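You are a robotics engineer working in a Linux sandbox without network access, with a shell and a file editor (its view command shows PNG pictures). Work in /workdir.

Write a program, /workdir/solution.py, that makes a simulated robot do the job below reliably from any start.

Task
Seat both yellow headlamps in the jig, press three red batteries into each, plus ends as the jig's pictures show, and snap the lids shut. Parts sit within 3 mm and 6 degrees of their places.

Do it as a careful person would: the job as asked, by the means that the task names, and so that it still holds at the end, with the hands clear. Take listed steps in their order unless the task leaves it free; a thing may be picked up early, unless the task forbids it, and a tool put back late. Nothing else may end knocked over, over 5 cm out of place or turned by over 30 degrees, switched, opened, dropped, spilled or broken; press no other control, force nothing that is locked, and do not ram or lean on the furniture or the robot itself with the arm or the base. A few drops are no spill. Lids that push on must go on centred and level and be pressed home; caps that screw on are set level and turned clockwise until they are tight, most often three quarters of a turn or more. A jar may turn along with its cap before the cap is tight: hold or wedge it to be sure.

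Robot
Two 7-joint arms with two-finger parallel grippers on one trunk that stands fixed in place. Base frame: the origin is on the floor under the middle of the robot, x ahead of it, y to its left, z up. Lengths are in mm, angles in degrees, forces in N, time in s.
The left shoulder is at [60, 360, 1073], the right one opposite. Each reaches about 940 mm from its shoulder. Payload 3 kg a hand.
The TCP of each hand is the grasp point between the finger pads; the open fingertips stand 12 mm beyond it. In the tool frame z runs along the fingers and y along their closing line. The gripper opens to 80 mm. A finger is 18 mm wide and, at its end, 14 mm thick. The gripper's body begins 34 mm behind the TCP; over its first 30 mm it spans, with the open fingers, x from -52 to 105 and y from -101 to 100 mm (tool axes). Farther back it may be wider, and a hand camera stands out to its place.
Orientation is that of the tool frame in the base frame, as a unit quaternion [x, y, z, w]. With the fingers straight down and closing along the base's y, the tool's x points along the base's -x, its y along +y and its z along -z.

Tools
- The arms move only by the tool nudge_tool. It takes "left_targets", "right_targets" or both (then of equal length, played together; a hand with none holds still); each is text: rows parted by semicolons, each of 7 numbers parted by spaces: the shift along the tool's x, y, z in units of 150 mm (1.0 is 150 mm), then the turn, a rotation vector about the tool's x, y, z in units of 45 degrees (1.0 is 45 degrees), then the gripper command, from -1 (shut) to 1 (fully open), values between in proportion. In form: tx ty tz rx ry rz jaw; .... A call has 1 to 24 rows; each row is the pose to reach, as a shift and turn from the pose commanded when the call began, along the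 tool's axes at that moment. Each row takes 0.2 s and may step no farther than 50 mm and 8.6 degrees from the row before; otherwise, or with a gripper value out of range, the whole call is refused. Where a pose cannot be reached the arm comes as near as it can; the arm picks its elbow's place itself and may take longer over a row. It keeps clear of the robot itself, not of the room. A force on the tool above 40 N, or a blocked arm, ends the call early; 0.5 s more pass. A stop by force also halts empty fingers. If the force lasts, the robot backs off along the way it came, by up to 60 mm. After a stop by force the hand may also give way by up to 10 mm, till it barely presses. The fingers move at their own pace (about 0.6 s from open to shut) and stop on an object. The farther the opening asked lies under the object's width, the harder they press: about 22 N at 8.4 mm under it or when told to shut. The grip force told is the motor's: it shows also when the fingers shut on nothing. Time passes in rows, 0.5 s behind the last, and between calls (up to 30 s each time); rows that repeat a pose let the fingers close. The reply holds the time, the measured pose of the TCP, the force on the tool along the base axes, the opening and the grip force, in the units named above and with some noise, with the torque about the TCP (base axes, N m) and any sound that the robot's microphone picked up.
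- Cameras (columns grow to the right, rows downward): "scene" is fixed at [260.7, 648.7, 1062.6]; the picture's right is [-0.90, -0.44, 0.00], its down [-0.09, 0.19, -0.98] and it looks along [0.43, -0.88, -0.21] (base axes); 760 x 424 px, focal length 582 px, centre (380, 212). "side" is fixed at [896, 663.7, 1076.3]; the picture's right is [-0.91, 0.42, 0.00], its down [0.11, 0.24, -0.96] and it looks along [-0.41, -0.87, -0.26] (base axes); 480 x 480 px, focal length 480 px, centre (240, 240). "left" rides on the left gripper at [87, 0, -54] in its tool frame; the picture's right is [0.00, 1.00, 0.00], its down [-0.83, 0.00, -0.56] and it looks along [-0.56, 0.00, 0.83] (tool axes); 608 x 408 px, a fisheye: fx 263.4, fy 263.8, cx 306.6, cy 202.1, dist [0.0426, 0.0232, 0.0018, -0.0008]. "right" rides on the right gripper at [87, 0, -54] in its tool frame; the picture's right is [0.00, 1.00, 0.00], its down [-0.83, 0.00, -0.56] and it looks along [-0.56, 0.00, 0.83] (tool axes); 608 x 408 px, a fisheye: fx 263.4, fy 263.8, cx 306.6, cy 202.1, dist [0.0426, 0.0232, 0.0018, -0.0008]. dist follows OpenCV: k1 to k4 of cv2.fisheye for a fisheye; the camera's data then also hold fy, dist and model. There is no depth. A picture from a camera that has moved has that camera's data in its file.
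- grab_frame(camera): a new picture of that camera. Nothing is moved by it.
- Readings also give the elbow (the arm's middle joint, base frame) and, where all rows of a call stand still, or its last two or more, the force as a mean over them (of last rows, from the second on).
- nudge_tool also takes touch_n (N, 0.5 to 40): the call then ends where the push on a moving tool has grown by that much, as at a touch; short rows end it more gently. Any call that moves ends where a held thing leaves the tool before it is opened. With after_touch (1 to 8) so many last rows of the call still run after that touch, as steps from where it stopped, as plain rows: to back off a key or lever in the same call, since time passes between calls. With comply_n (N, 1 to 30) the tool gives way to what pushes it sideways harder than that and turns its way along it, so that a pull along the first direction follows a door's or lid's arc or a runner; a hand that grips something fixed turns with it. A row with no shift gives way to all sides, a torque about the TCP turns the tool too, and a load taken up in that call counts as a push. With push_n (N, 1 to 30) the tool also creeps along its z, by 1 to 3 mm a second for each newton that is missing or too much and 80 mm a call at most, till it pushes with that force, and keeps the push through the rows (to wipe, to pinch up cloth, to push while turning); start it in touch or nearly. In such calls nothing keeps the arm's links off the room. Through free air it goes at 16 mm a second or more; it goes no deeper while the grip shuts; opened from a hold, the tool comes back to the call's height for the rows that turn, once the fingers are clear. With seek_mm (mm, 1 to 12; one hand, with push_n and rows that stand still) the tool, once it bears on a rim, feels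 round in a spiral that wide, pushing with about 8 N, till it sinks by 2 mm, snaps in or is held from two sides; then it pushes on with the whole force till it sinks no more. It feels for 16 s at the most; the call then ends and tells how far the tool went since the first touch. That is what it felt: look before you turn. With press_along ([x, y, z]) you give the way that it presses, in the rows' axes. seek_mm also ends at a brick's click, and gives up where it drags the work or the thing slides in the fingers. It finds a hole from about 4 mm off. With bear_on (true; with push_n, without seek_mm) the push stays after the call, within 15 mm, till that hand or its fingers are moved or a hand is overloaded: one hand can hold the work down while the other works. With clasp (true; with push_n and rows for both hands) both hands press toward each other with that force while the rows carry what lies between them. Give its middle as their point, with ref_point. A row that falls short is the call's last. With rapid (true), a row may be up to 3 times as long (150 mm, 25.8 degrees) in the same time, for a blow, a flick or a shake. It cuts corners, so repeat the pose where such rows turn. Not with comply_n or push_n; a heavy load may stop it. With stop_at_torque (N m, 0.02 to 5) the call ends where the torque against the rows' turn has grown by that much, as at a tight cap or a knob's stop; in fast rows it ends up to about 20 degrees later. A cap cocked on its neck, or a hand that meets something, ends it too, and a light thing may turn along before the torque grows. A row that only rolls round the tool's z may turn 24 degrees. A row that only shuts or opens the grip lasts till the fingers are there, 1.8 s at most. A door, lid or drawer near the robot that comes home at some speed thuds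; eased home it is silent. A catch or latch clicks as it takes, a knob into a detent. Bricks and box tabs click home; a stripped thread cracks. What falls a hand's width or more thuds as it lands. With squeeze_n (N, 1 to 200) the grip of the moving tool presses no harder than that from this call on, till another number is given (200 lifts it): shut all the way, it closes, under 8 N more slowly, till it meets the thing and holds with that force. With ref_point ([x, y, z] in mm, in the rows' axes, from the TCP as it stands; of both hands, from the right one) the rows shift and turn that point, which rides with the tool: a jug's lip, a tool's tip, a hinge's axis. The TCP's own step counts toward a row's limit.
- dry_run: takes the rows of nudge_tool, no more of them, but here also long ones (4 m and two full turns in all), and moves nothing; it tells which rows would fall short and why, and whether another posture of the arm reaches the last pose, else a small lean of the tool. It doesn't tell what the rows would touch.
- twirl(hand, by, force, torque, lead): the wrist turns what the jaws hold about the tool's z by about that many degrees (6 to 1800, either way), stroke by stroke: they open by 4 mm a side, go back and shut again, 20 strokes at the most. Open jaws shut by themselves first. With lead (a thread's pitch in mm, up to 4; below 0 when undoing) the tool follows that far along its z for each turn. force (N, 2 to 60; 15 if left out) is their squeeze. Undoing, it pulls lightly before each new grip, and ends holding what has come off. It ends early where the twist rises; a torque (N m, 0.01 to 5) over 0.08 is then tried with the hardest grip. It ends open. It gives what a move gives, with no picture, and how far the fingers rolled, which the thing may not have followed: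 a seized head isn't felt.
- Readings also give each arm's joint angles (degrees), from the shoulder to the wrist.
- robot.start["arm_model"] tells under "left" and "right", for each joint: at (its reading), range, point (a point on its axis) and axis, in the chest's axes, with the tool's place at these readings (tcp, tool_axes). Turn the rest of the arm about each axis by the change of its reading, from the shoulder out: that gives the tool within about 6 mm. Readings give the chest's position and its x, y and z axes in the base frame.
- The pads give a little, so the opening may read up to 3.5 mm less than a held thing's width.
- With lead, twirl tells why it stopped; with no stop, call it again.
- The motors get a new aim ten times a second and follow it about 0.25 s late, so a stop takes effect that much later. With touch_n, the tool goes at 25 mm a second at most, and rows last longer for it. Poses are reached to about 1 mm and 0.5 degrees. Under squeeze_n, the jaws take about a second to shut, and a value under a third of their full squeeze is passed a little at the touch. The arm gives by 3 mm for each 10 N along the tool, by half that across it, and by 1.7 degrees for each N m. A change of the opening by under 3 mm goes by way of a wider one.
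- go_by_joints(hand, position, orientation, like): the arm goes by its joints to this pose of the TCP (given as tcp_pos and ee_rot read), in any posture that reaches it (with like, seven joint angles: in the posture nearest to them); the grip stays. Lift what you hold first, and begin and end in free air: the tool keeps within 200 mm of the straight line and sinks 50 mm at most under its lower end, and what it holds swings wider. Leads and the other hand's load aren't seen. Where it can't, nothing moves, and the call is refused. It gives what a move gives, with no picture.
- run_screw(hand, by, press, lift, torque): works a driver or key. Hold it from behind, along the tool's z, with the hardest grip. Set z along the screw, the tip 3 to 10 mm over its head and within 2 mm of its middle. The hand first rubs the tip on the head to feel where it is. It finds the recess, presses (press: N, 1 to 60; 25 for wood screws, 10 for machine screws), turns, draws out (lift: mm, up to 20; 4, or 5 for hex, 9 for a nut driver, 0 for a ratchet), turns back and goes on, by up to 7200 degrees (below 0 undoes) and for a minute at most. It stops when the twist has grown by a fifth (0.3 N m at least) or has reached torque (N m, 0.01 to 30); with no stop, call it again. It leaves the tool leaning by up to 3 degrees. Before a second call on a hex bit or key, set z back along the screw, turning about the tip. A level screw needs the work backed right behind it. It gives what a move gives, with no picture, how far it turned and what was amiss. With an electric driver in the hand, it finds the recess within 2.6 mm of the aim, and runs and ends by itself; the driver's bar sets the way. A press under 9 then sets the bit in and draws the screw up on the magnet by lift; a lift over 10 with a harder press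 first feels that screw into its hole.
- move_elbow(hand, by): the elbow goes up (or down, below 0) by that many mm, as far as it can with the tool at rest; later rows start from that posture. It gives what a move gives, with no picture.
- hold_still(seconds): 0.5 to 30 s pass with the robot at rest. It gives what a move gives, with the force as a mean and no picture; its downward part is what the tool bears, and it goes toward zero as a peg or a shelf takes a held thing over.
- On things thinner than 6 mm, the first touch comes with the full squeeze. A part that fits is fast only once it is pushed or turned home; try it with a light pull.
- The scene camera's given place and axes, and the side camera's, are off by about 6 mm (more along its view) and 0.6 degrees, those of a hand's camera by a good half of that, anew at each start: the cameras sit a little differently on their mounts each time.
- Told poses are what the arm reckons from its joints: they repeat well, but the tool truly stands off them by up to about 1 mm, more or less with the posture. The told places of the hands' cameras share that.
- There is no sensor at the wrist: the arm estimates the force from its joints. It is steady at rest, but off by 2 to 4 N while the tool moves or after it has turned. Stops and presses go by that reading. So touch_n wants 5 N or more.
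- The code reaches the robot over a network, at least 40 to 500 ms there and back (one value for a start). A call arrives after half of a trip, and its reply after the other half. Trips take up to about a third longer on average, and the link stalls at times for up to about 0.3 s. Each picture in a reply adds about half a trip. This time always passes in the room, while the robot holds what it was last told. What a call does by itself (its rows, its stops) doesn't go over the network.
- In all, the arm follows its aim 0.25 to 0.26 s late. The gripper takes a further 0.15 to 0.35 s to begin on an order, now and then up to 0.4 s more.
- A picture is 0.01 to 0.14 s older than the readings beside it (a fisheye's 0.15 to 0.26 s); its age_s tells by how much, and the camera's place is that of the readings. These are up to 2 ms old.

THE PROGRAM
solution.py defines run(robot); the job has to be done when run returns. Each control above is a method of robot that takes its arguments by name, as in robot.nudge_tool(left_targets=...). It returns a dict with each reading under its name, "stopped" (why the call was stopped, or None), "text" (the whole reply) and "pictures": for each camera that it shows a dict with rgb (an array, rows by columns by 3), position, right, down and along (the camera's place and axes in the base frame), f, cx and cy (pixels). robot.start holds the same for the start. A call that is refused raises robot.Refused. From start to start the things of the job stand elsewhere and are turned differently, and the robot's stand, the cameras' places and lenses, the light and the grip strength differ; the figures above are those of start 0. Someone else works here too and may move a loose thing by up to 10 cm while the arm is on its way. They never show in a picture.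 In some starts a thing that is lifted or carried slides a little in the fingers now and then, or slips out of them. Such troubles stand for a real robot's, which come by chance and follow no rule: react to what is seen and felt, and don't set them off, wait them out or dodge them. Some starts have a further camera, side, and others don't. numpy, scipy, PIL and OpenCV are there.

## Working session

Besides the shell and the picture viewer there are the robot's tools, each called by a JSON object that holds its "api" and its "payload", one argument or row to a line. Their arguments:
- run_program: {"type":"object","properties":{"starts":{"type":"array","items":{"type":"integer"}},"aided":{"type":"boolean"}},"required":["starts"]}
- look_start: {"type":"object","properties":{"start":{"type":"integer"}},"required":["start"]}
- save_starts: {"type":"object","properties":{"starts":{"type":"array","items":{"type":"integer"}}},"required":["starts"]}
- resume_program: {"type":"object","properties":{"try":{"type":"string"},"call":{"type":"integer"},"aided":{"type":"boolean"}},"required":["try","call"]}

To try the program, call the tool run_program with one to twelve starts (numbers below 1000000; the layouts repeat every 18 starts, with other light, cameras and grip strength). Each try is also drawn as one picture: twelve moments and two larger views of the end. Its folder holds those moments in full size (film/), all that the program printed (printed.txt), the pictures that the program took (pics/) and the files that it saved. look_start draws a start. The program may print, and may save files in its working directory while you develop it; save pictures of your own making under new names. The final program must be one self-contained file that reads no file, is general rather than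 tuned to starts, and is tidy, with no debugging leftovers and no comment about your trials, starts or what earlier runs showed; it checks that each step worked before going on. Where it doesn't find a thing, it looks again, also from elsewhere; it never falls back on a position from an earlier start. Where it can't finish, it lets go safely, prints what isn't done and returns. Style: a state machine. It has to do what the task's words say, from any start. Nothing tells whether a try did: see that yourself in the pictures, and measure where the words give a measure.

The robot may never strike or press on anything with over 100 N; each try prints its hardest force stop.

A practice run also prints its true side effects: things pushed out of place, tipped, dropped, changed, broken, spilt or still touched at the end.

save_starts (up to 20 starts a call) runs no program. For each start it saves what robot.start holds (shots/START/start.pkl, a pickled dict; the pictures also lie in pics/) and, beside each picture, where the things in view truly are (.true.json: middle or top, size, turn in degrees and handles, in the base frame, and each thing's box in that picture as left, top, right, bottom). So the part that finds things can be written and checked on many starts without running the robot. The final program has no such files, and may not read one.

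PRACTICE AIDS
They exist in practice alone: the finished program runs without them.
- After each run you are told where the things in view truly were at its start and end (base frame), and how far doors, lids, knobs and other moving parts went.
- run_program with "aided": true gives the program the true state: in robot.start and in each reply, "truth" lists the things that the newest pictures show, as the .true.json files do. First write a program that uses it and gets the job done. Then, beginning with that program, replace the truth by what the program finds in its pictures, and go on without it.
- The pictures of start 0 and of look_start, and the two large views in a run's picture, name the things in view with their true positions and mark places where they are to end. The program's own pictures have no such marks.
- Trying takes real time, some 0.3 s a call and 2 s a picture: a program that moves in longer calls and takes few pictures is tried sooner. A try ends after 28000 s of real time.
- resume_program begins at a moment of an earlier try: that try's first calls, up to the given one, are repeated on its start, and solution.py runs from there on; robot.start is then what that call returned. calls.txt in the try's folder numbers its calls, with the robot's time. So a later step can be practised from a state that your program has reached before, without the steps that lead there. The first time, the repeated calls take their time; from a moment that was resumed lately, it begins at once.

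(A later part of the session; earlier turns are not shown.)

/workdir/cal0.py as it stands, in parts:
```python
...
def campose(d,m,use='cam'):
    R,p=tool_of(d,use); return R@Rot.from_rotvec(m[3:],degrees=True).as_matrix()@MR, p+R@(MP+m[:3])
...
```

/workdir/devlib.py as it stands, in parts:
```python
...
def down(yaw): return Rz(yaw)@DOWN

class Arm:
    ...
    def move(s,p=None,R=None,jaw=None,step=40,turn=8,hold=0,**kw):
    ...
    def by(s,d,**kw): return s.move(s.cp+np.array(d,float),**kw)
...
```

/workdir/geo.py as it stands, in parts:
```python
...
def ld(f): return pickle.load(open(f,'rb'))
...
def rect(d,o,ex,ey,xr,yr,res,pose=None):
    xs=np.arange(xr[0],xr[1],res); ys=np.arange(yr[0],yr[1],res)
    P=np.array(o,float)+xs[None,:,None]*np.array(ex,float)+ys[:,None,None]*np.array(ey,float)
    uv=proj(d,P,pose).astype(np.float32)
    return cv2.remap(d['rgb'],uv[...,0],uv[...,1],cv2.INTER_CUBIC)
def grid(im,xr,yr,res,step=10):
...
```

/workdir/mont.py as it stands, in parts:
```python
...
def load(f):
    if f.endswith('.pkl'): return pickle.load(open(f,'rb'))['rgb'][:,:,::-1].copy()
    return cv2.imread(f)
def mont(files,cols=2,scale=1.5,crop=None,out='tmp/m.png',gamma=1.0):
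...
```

View /workdir/tmp/m.png

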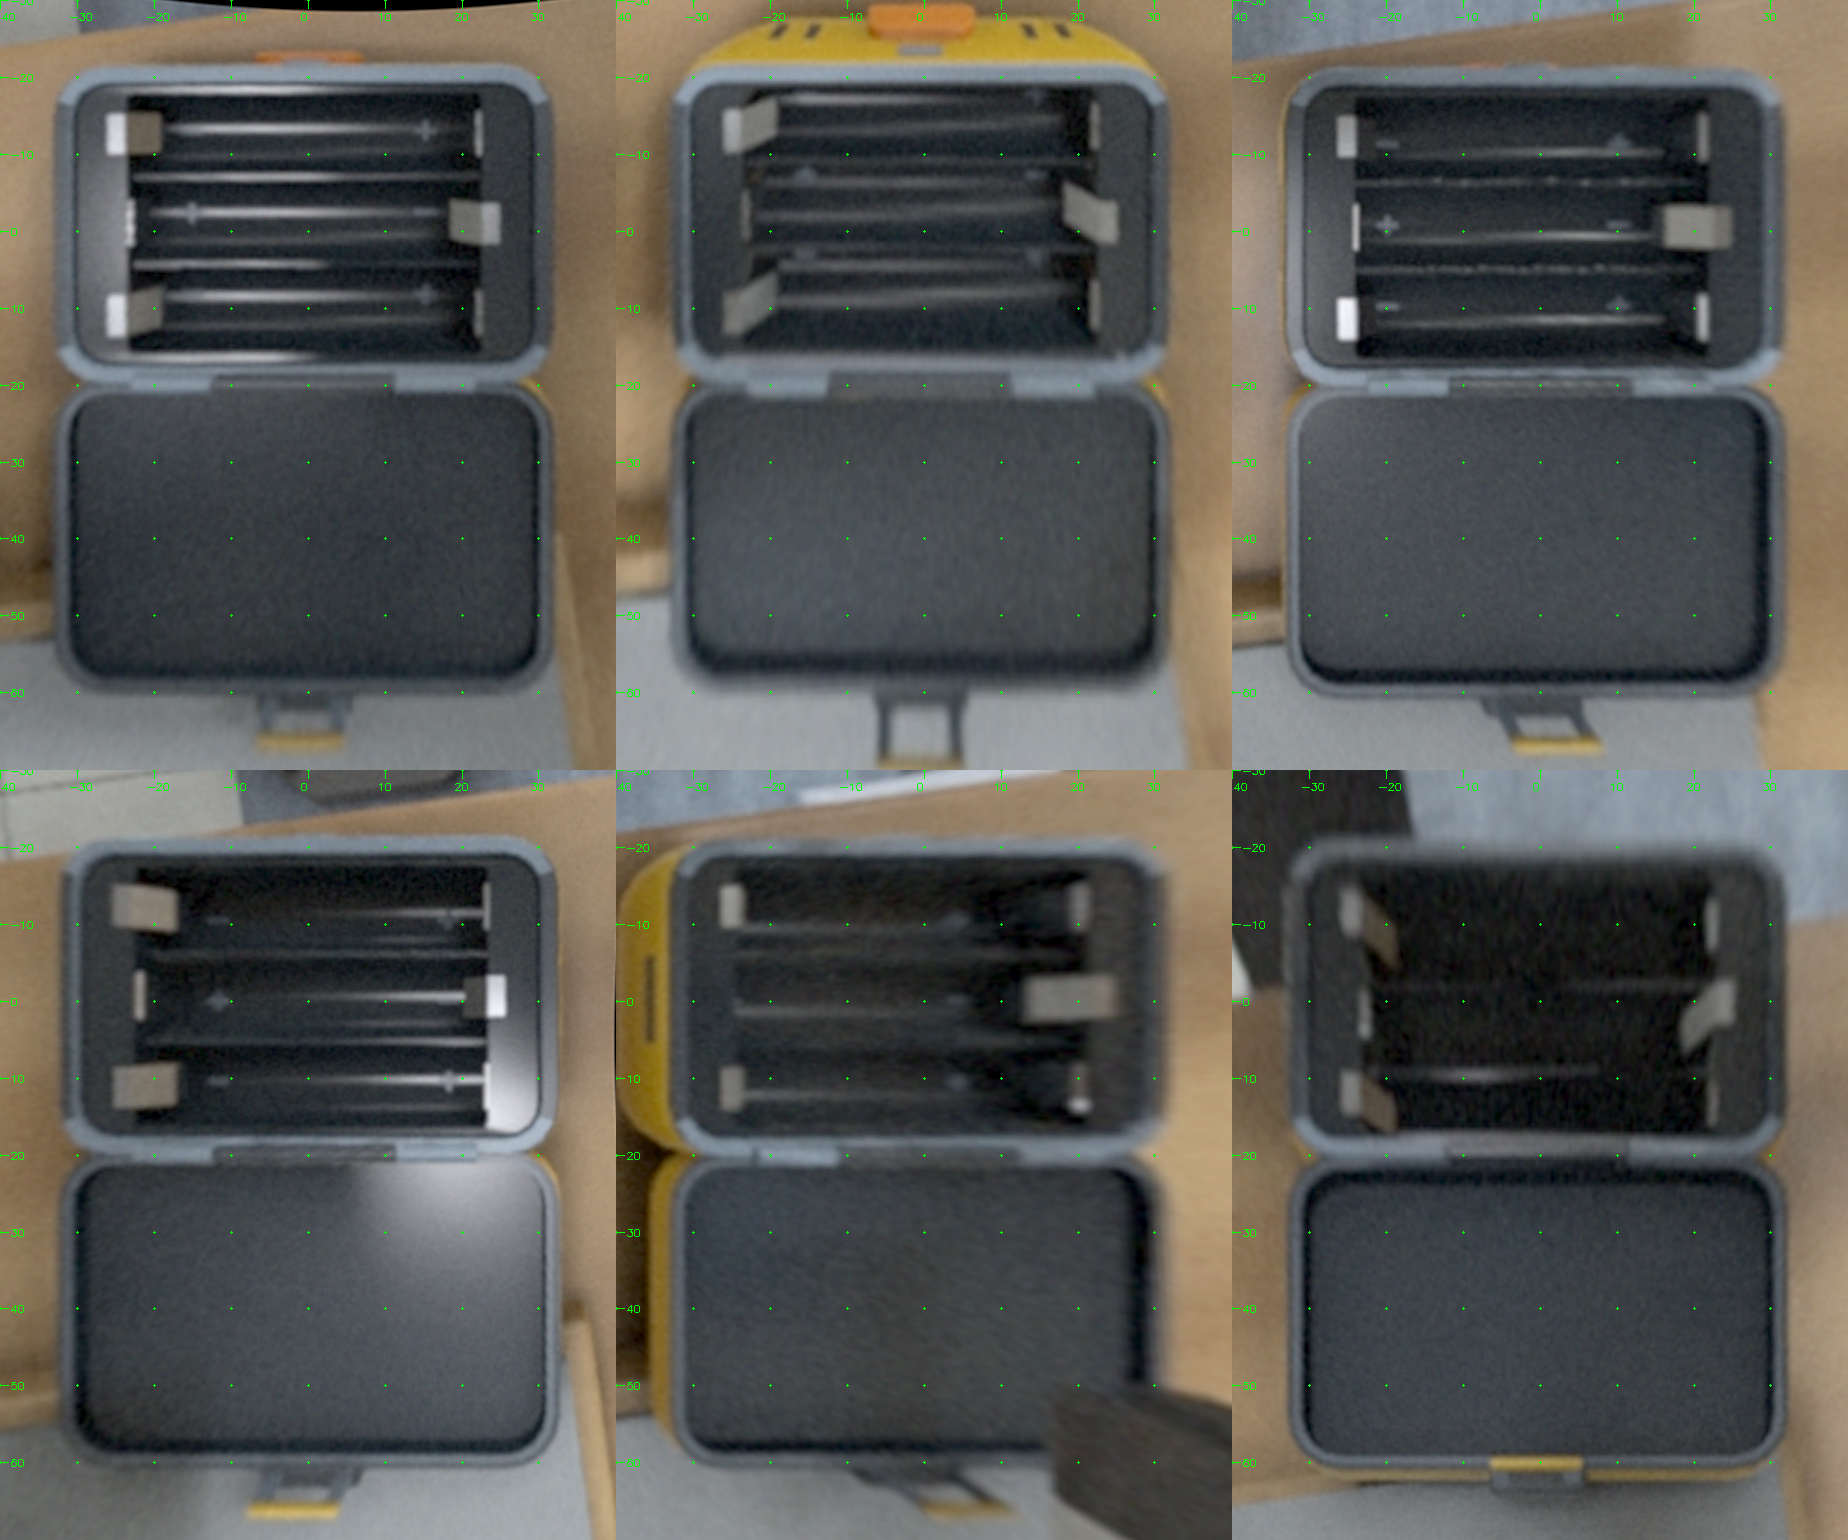

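View /workdir/tmp/m2.png

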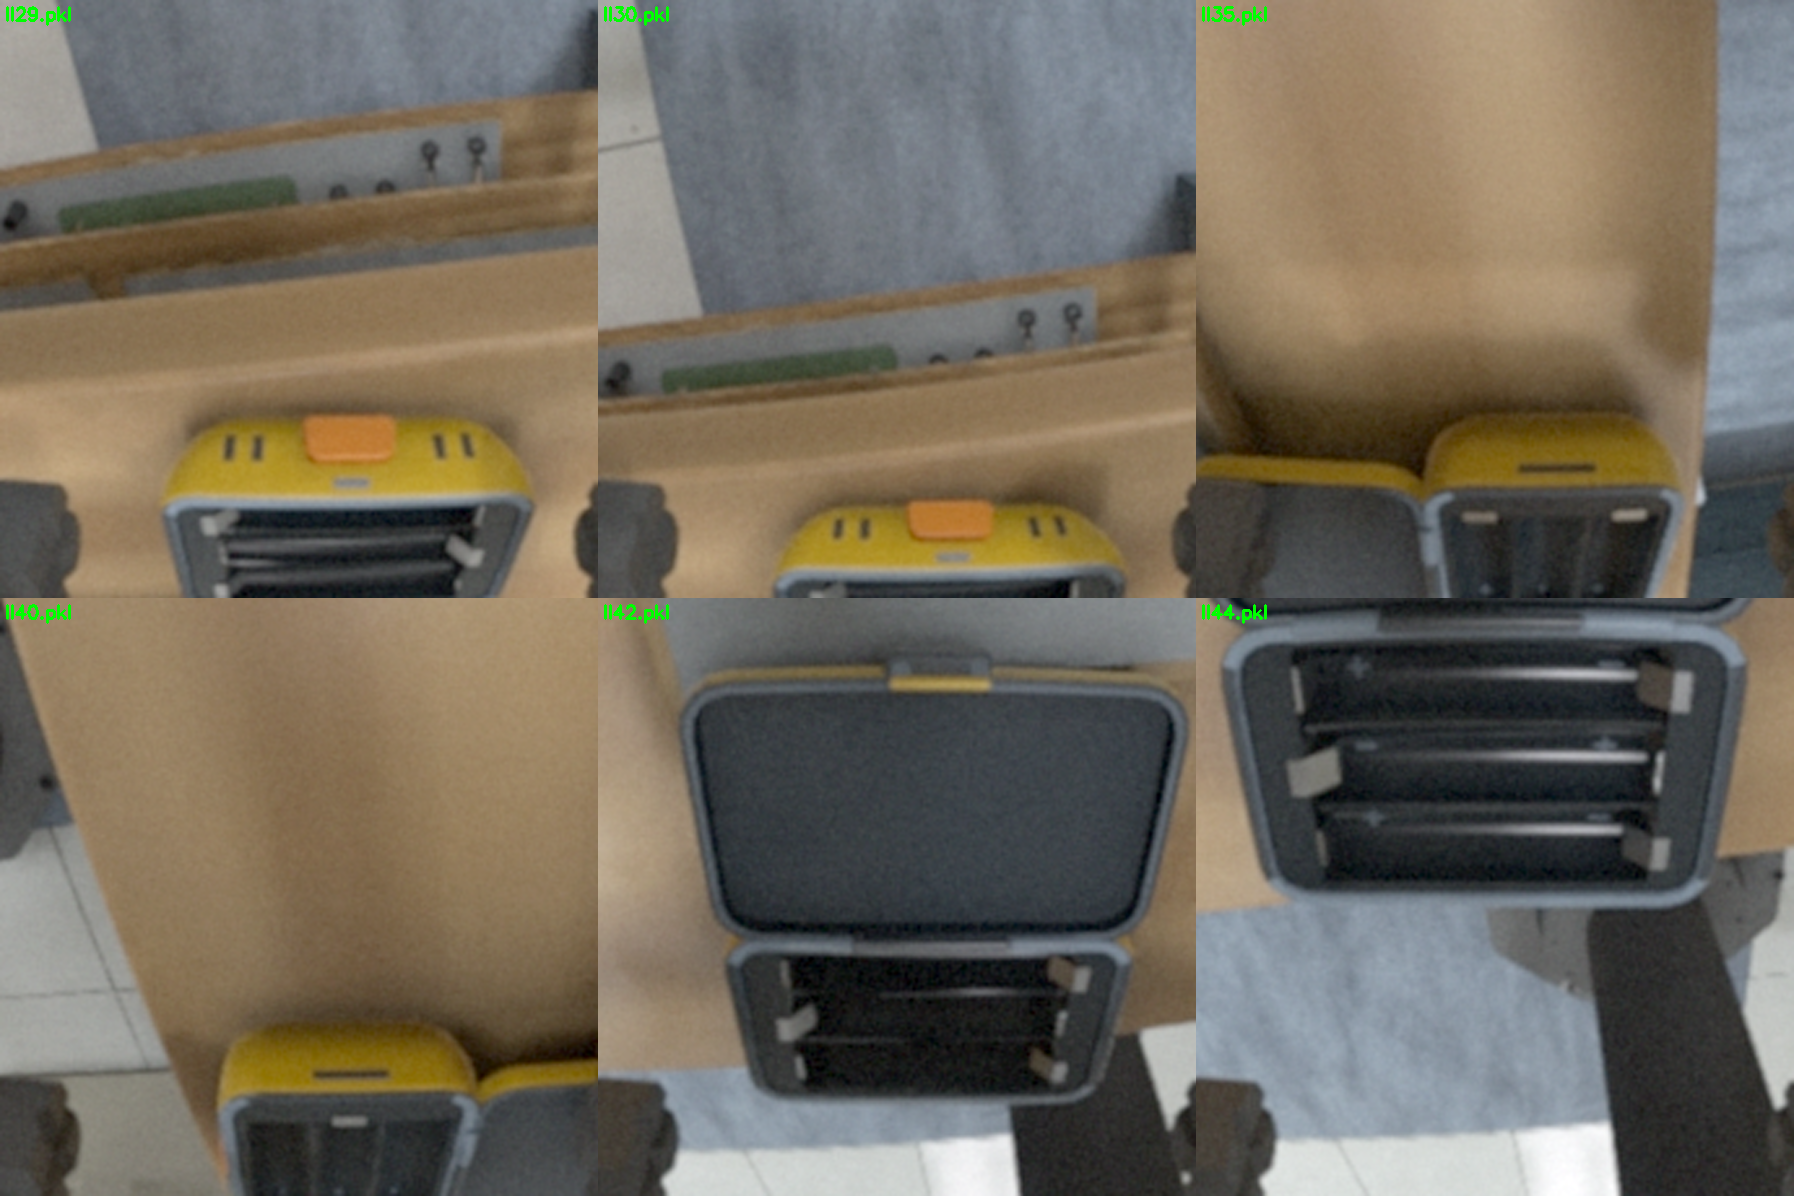

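```bash
cd /workdir; python3 -c "
from cal0 import *
from mont import mont
m=np.load('tmp/m_rj_tcp.npy'); j=np.array([717.955,-79.855,767.426])
ims=[]
for f,z in [('rj03',0),('rj03',5),('rj07',0),('rj07',5)]:
    d=ld(f'runs/003_start0/{f}.pkl')
    im=rect(d,j+[0,0,z],(0,1,0),(1,0,0),(-105,-5),(-20,60),.12,campose(d,m,'tcp'))[:,:,::-1]
    im=(255*(im/255.)**.65).astype(np.uint8)
    ims.append(grid(im,(-105,-5),(-20,60),.12))
mont(ims,2,1)
ims=[]
for f,z in [('rs23',-16),('rs24',-16),('rs25',-16),('rs24',-6)]:
    d=ld(f'runs/003_start0/{f}.pkl')
    im=rect(d,j+[0,0,z],(0,1,0),(1,0,0),(-290,-90),(-110,150),.4,campose(d,m,'tcp'))[:,:,::-1]
    im=(255*(im/255.)**.65).astype(np.uint8)
    ims.append(grid(im,(-290,-90),(-110,150),.4,20))
mont(ims,4,1,out='tmp/m2.png')
mont([f'runs/003_start0/{i}.pkl' for i in ('rf16','rf17','rf18','rb20','rb21','rb22')],3,2.4,(180,130,440,408),'tmp/m3.png',.65)
"
```

```text
(no output)
```

View /workdir/tmp/m.png

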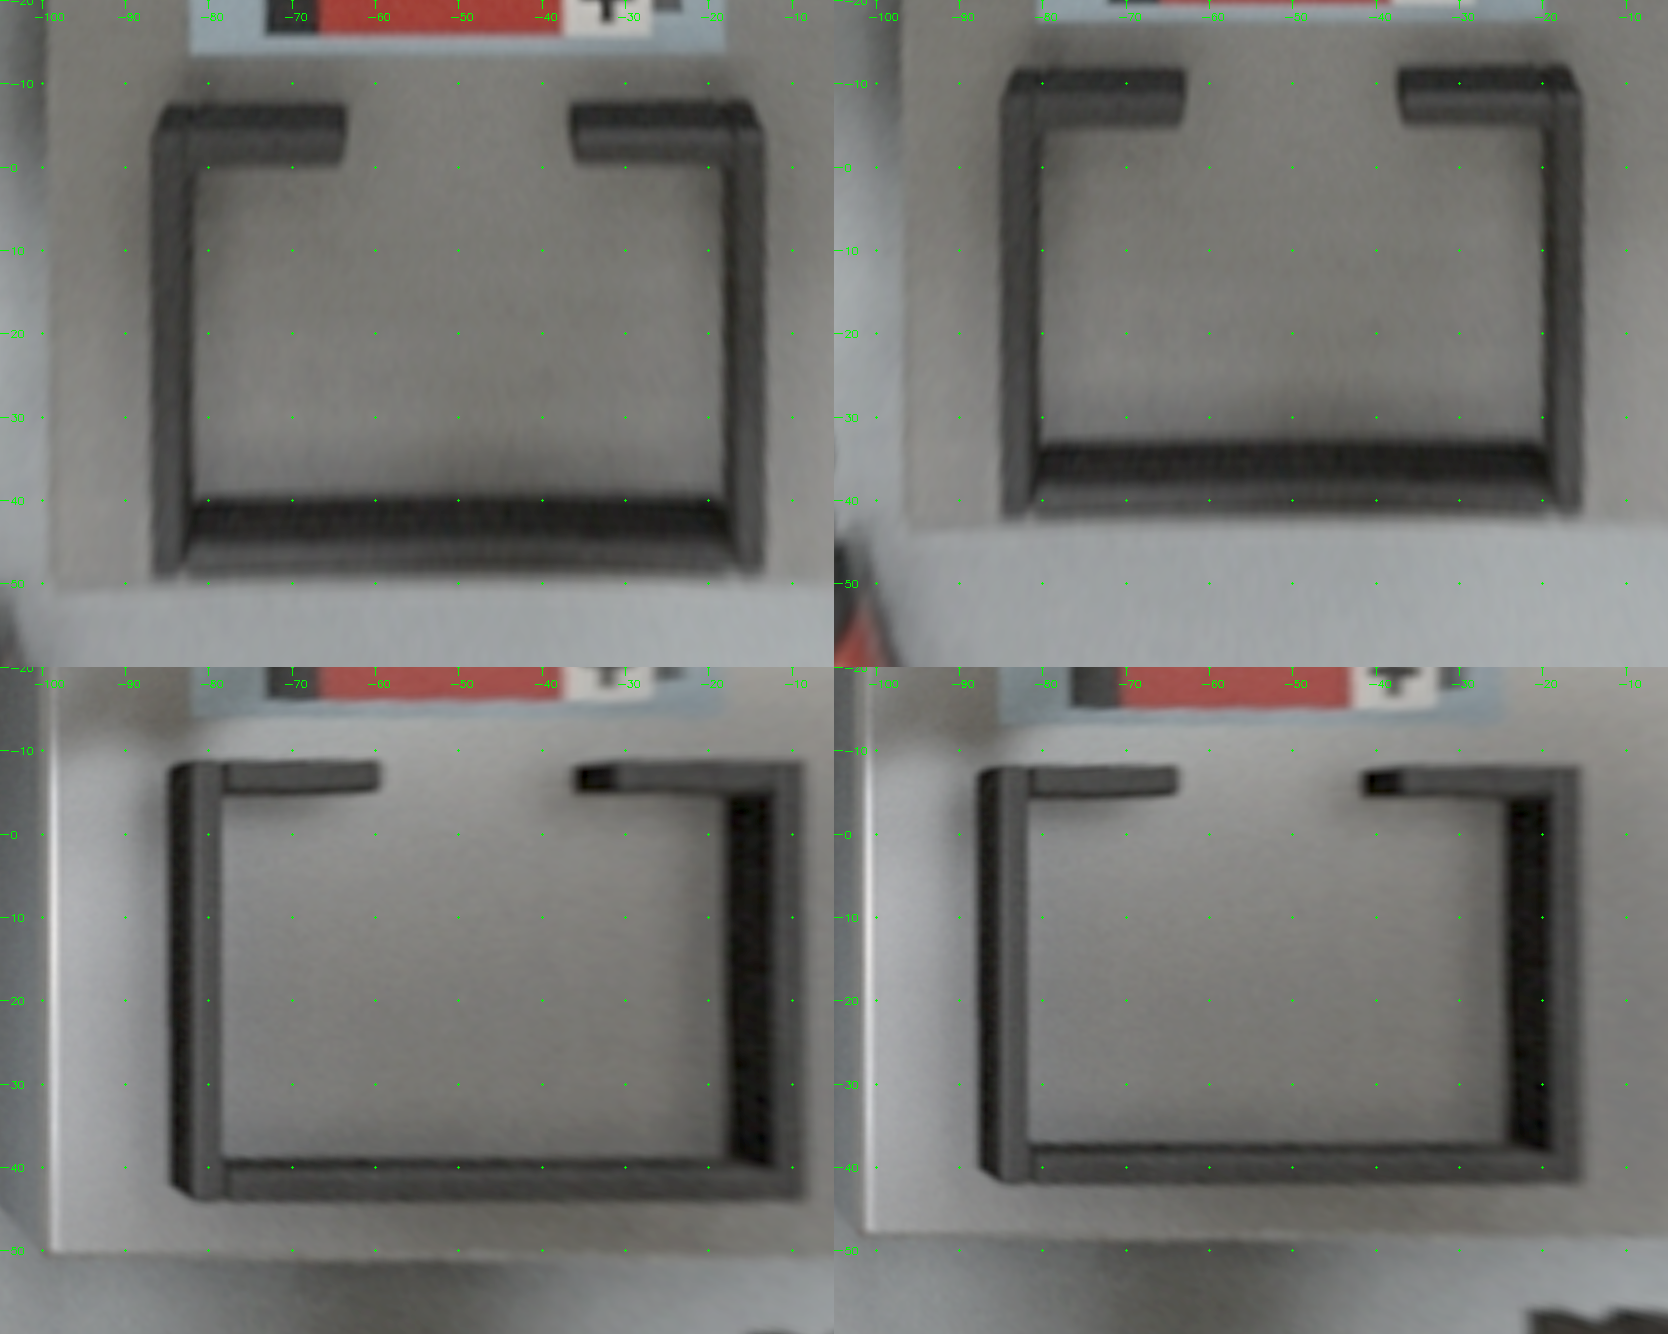

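View /workdir/tmp/m2.png

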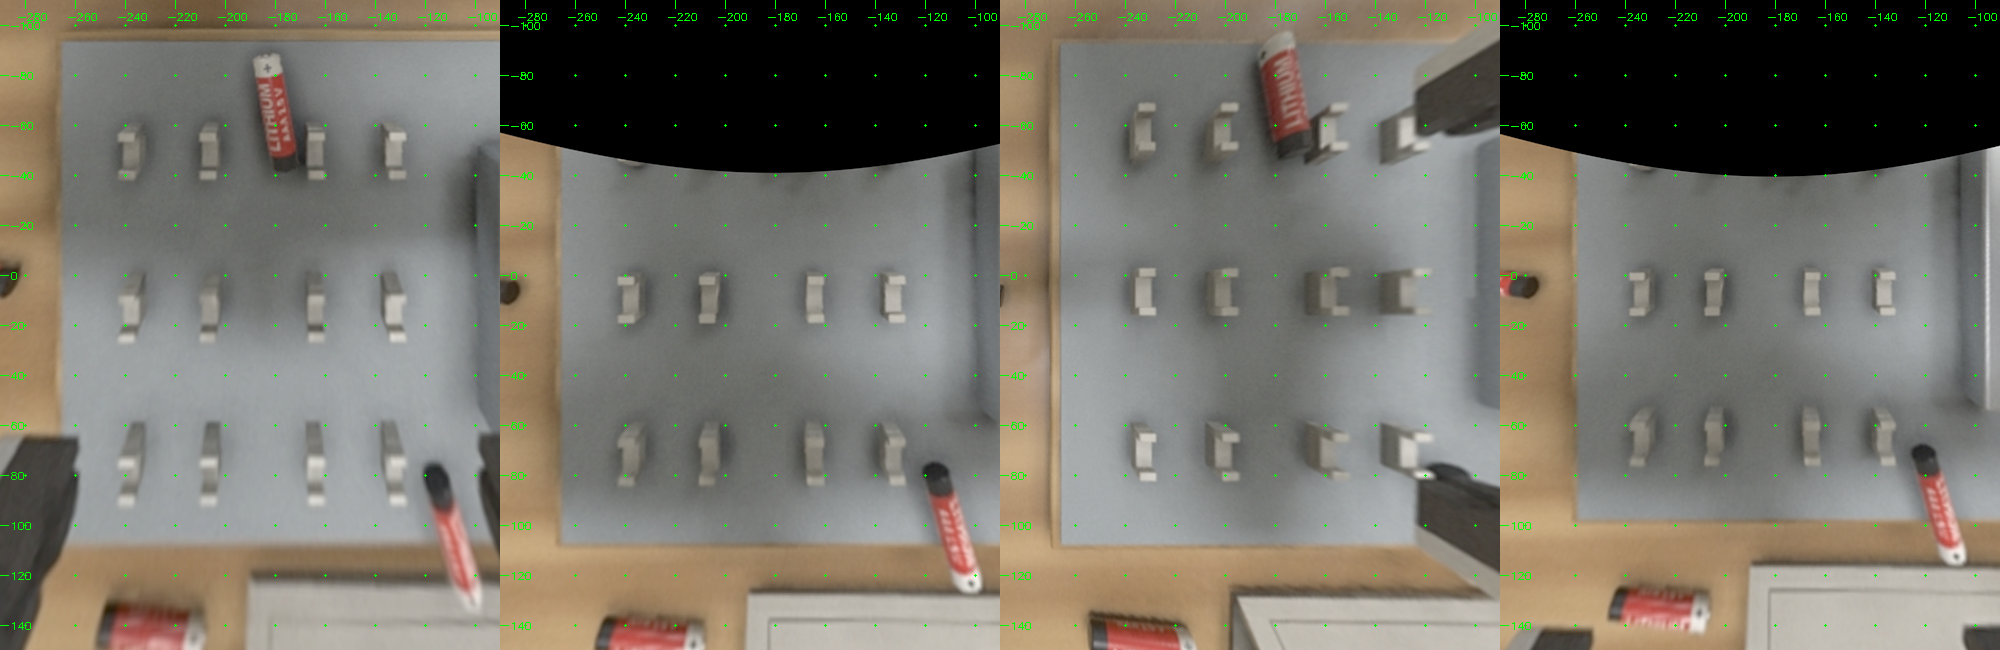

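View /workdir/tmp/m3.png

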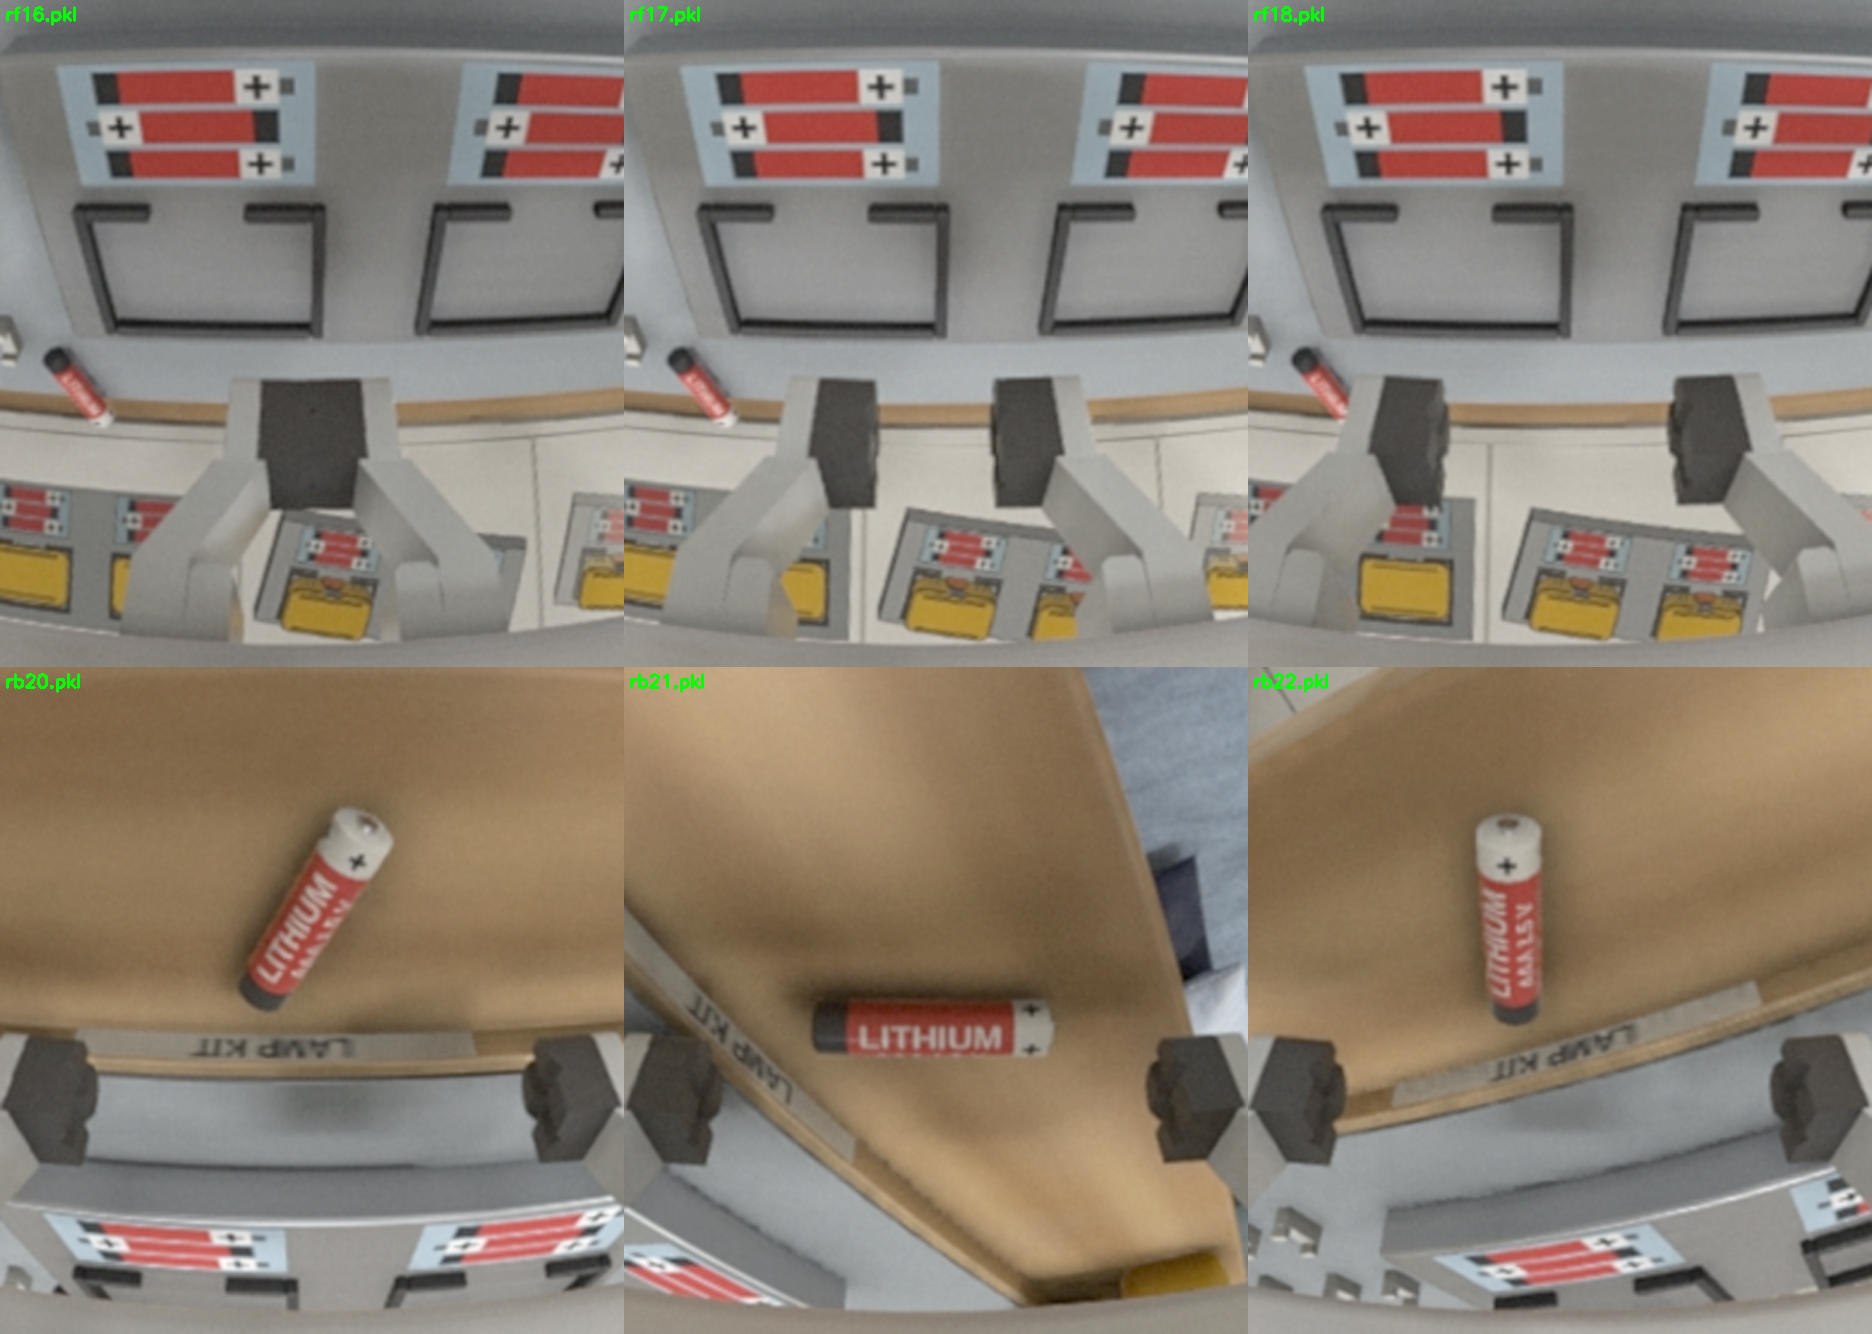

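```bash
cd /workdir; cat >> devlib.py <<'EOF'

def show(r,names=('winter headlamp','lithium battery','battery contact spring','winter headlamp lid'),near=None,rad=70):
    for t in r.get('truth') or []:
        if t['name'] in names and (near is None or np.linalg.norm(np.array(t['centre'])-near)<rad):
            print('     ',t['name'],t['centre'],t.get('yaw',''),t.get('tilt',''),t.get('foot_top_z',''),t.get('now',''))
EOF
sed -i 's/if not any(l.startswith(k) for k in(.left_.,.right_.,.chest.,.t:.))\]/if not any(l.startswith(k) for k in("left_","right_","chest","t:","left joints","right joints"))]/' devlib.py
cat > solution.py <<'EOF'
import sys,os
sys.path.insert(0,'/workdir')
from devlib import *
def run(robot):
    L=Arm(robot,'left'); R=Arm(robot,'right')
    k=0
    def snap(a,tag,cam=None):
        nonlocal k; k+=1; r=a.snap(f'{tag}{k:02d}',cam); print('  snap',k); show(r,near=np.array([735,-30,780])); return r
    L.move([567,118.8,800],down(-8),hold=1)
    L.move([567,118.8,761],step=10,hold=1)
    L.move(jaw=0,hold=5); snap(L,'a')
    L.move([567,118.8,820],step=15,hold=1); snap(L,'a')
    L.move([734.7,-30.7,810],down(0),hold=2); snap(L,'a')
    L.move([734.7,-30.7,796],step=5,hold=1)
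    L.move([734.7,-30.7,784],step=1,touch_n=6); snap(L,'a')
    L.move(jaw=80,hold=5); snap(L,'a')
    L.move([734.7,-30.7,830],step=15,hold=1); snap(L,'a')
    L.move([780,-30.7,830],step=15,hold=1); snap(L,'a')
    L.move([600,200,950],hold=1)
    # battery, plus end toward the camera side
    R.move([581,-91.5,790],down(-25),jaw=25,hold=1)
    R.move([581,-91.5,745.2+12-2.5],step=10,hold=2); snap(R,'b')
    R.move(jaw=0,hold=5); snap(R,'b')
    R.by([0,0,60],step=15,hold=1); snap(R,'b')
    R.move([735,-30,820],down(90),hold=2); snap(R,'b')
EOF
```

```text
(no output)
```

{"api": "run_program", "payload": {
  "starts": [0],
  "aided": true
}}

```text
start 0: the program ran to its end; ended at 41 s after 27 calls; force stops 0; side effects: hl battery is still touched; picture: runs/004_start0/film.png
truly, at the start (base frame, mm): winter headlamp middle [568.0, 119.0, 750.0], turned 82.0 degrees; lithium battery middle [723.0, -392.0, 745.0], turned -98.0 degrees; lithium battery middle [568.0, -316.0, 745.0], turned 91.0 degrees; lithium battery middle [814.0, -192.0, 756.0], turned 16.0 degrees; winter headlamp middle [783.0, 120.0, 761.0], turned -159.0 degrees; lithium battery middle [581.0, -92.0, 745.0], turned 155.0 degrees; lithium battery middle [871.0, -311.0, 745.0], turned 83.0 degrees; lithium battery middle [650.0, -260.0, 756.0], turned -170.0 degrees; winter headlamp lid middle [608.0, 113.0, 757.0], turned to 180.0 degrees (shut 0.0, open 180.0); winter headlamp lid middle [768.0, 158.0, 768.0], turned to 180.0 degrees (shut 0.0, open 180.0); battery contact spring middle [576.0, 95.0, 757.0], slid to -0.0 (shut 0.0, open 3.0); headlamp button middle [546.0, 122.0, 749.0], slid to -0.0 (shut 0.0, open 2.0); lamp jig middle [718.0, -80.0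, 762.0], turned -90.0 degrees; lamp kit board middle [725.0, -100.0, 751.0], turned -90.0 degrees
truly, at the end (base frame, mm): winter headlamp middle [735.0, -30.0, 777.0], turned 90.0 degrees; lithium battery middle [723.0, -392.0, 745.0], turned -98.0 degrees; lithium battery middle [568.0, -316.0, 745.0], turned 91.0 degrees; lithium battery middle [814.0, -192.0, 756.0], turned 16.0 degrees; winter headlamp middle [783.0, 120.0, 761.0], turned -159.0 degrees; lithium battery middle [735.0, -30.0, 810.0], turned -90.0 degrees; lithium battery middle [871.0, -311.0, 745.0], turned 83.0 degrees; lithium battery middle [650.0, -260.0, 756.0], turned -170.0 degrees; battery contact spring middle [735.0, -7.0, 784.0], slid to -0.0 (shut 0.0, open 3.0); battery contact spring middle [747.0, -54.0, 784.0], slid to -0.0 (shut 0.0, open 3.0); battery contact spring middle [724.0, -54.0, 784.0], slid to -0.0 (shut 0.0, open 3.0); headlamp button middle [714.0, -30.0, 776.0], slid to -0.0 (shut 0.0, open 2.0); winter headlamp lid middle [777.0, -30.0, 784.0], turned to 180.0 degrees (shut 0.0, open 180.0); lamp jig middle [718.0, -80.0, 762.0], turned -90.0 degrees; lamp kit board middle [725.0, -100.0, 751.0], turned -90.0 degrees; battery contact spring middle [761.0, 112.0, 768.0], slid to -0.0 (shut 0.0, open 3.0)
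truly, parts that move: winter headlamp lid turns from 0 (shut) to 180 (open) degrees: 180 at the start, 180 to 180 on the way, 180 at the end; winter headlamp lid turns from 0 (shut) to 180 (open) degrees: 180 at the start, 180 to 180 on the way, 180 at the end; battery contact spring slides from 0 (shut) to 3 (open) mm: -0 at the start, -0 to -0 on the way, -0 at the end; headlamp button slides from 0 (shut) to 2 (open) mm: -0 at the start, -0 to -0 on the way, -0 at the end; winter headlamp lid turns from 0 (shut) to 180 (open) degrees: 180 at the start, 180 to 180 on the way, 180 at the end; winter headlamp lid turns from 0 (shut) to 180 (open) degrees: 180 at the start, 180 to 180 on the way, 180 at the end; winter headlamp lid turns from 0 (shut) to 180 (open) degrees: 180 at the start, 180 to 180 on the way, 180 at the end
] w=80.0 g=0.0 stop=None ['left hand out of reach, approached as far as the arm can: row 4 (row 4: the arm is stretched; short by 14.0 mm and 0.0 degrees)']
  snap 7
      winter headlamp [735.0, -30.0, 777.0] 90.0 0 [767.0, 788.0] 
      winter headlamp lid [777.0, -30.0, 784.0]    180.0
      battery contact spring [747.0, -54.0, 784.0]    -0.0
      battery contact spring [735.0, -7.0, 784.0]    -0.0
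      battery contact spring [724.0, -54.0, 784.0]    -0.0
t=26.4 left p=[585.5 200.4 949.8] err=[-14.5   0.4  -0.2] f=[-0.4  0.1 -0.7] tq=[-0.07 -0.22 -0.41] w=80.0 g=0.0 stop=None []
t=29.4 right p=[580.9 -91.1 789.6] err=[-0.1  0.4 -0.4] f=[1.5 0.3 0. ] tq=[ 0.15 -0.01 -0.02] w=24.9 g=0.1 stop=None []
t=31.4 right p=[581.1 -91.5 754.9] err=[0.1 0.  0.2] f=[1.5 0.  1.9] tq=[ 0.29 -0.02 -0.04] w=24.9 g=0.0 stop=None []
  snap 8
      winter headlamp [735.0, -30.0, 777.0] 90.0 0 [767.0, 788.0] 
      battery contact spring [724.0, -54.0, 784.0]    -0.0
      battery contact spring [747.0, -54.0, 784.0]    -0.0
      battery contact spring [735.0, -7.0, 784.0]    -0.0
      winter headlamp lid [777.0, -30.0, 784.0]    180.0
t=34.3 right p=[581.1 -91.5 755. ] err=[0.1 0.  0.3] f=[1.3 0.1 1.7] tq=[ 0.27 -0.03 -0.04] w=8.9 g=22.1 stop=None []
  snap 9
      winter headlamp [735.0, -30.0, 777.0] 90.0 0 [767.0, 788.0] 
      battery contact spring [724.0, -54.0, 784.0]    -0.0
      battery contact spring [747.0, -54.0, 784.0]    -0.0
      battery contact spring [735.0, -7.0, 784.0]    -0.0
      winter headlamp lid [777.0, -30.0, 784.0]    180.0
t=36.4 right p=[581.3 -91.6 814.7] err=[ 0.3 -0.1  0. ] f=[-0.3 -1.4 -0.9] tq=[ 0.31 -0.24 -0.15] w=8.9 g=21.7 stop=None []
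  snap 10
      winter headlamp [735.0, -30.0, 777.0] 90.0 0 [767.0, 788.0] 
      battery contact spring [724.0, -54.0, 784.0]    -0.0
      battery contact spring [747.0, -54.0, 784.0]    -0.0
      battery contact spring [735.0, -7.0, 784.0]    -0.0
      winter headlamp lid [777.0, -30.0, 784.0]    180.0
t=40.9 right p=[735.7 -29.7 820.2] err=[0.7 0.3 0.2] f=[ 0.   1.3 -2.3] tq=[-0.58  0.3  -0.02] w=8.9 g=21.4 stop=None []
  snap 11
      winter headlamp [735.0, -30.0, 777.0] 90.0 0 [767.0, 788.0] 
      lithium battery [735.0, -30.0, 810.0] -90.0 1 [805.0, 816.0] 
      battery contact spring [735.0, -7.0, 784.0]    -0.0
      battery contact spring [747.0, -54.0, 784.0]    -0.0
      battery contact spring [724.0, -54.0, 784.0]    -0.0
      winter headlamp lid [777.0, -30.0, 784.0]    180.0
```

```bash
cd /workdir; grep "^t=" runs/004_start0/printed.txt | cut -c1-260 | head -12; python3 mont.py runs/004_start0/{a01,a02,a04,a06,b09,b11}.pkl -c 3 -s 2 -x 150 100 460 408 -g .7
```

```text
t=2.3 left p=[567.  118.2 799.9] err=[ 0.  -0.6 -0.1] f=[ 0.2 -0.4  0.2] tq=[ 0.14 -0.03  0.17] w=80.0 g=0.0 stop=None []
t=4.0 left p=[567.3 118.5 760.7] err=[ 0.3 -0.3 -0.3] f=[-0.2 -0.7  0. ] tq=[ 0.37 -0.26  0.19] w=80.0 g=0.0 stop=None []
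t=6.4 left p=[567.3 118.5 760.7] err=[ 0.3 -0.3 -0.3] f=[ 0.3 -0.4 -0.3] tq=[ 0.36 -0.29  0.14] w=65.5 g=22.8 stop=None []
t=8.5 left p=[567.  118.5 819.8] err=[ 0.  -0.3 -0.2] f=[-0.3 -1.2 -0.6] tq=[ 0.23 -0.31 -0.05] w=65.5 g=21.9 stop=None []
t=11.2 left p=[734.9 -30.6 810.2] err=[0.2 0.1 0.2] f=[-0.1 -0.3 -0.7] tq=[ 0.22 -0.07  0.22] w=65.5 g=22.0 stop=None []
t=13.1 left p=[735.2 -30.7 795.6] err=[ 0.5  0.  -0.4] f=[ 1.1 -1.2  0.2] tq=[0.41 0.1  0.35] w=65.5 g=22.1 stop=None []
t=16.4 left p=[735.4 -30.7 787.9] err=[0.7 0.  3.9] f=[-0.6  0.6 -0.6] tq=[-0.19 -0.17 -0.01] w=65.5 g=21.9 stop=stopped in row 12 (left hand): the force on the tool changed by as much as was asked; the commanded pose now lies on the row's line, as far along a
t=18.9 left p=[735.4 -30.7 787.9] err=[0. 0. 0.] f=[-0.6  0.7 -1.1] tq=[-0.14 -0.21 -0.02] w=80.0 g=0.0 stop=None []
t=20.8 left p=[734.5 -31.4 829.5] err=[-0.2 -0.7 -0.5] f=[-1.   1.8 -0.4] tq=[-0.47 -0.21 -0.33] w=80.0 g=0.1 stop=None []
t=22.8 left p=[766.2 -29.2 830. ] err=[-13.8   1.5   0. ] f=[-0.8  1.7 -0.7] tq=[-0.42 -0.17 -0.24] w=80.0 g=0.0 stop=None ['left hand out of reach, approached as far as the arm can: row 4 (row 4: the arm is stretched; short by 14.0 mm and 0.0 degrees)']
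t=26.4 left p=[585.5 200.4 949.8] err=[-14.5   0.4  -0.2] f=[-0.4  0.1 -0.7] tq=[-0.07 -0.22 -0.41] w=80.0 g=0.0 stop=None []
t=29.4 right p=[580.9 -91.1 789.6] err=[-0.1  0.4 -0.4] f=[1.5 0.3 0. ] tq=[ 0.15 -0.01 -0.02] w=24.9 g=0.1 stop=None []
```

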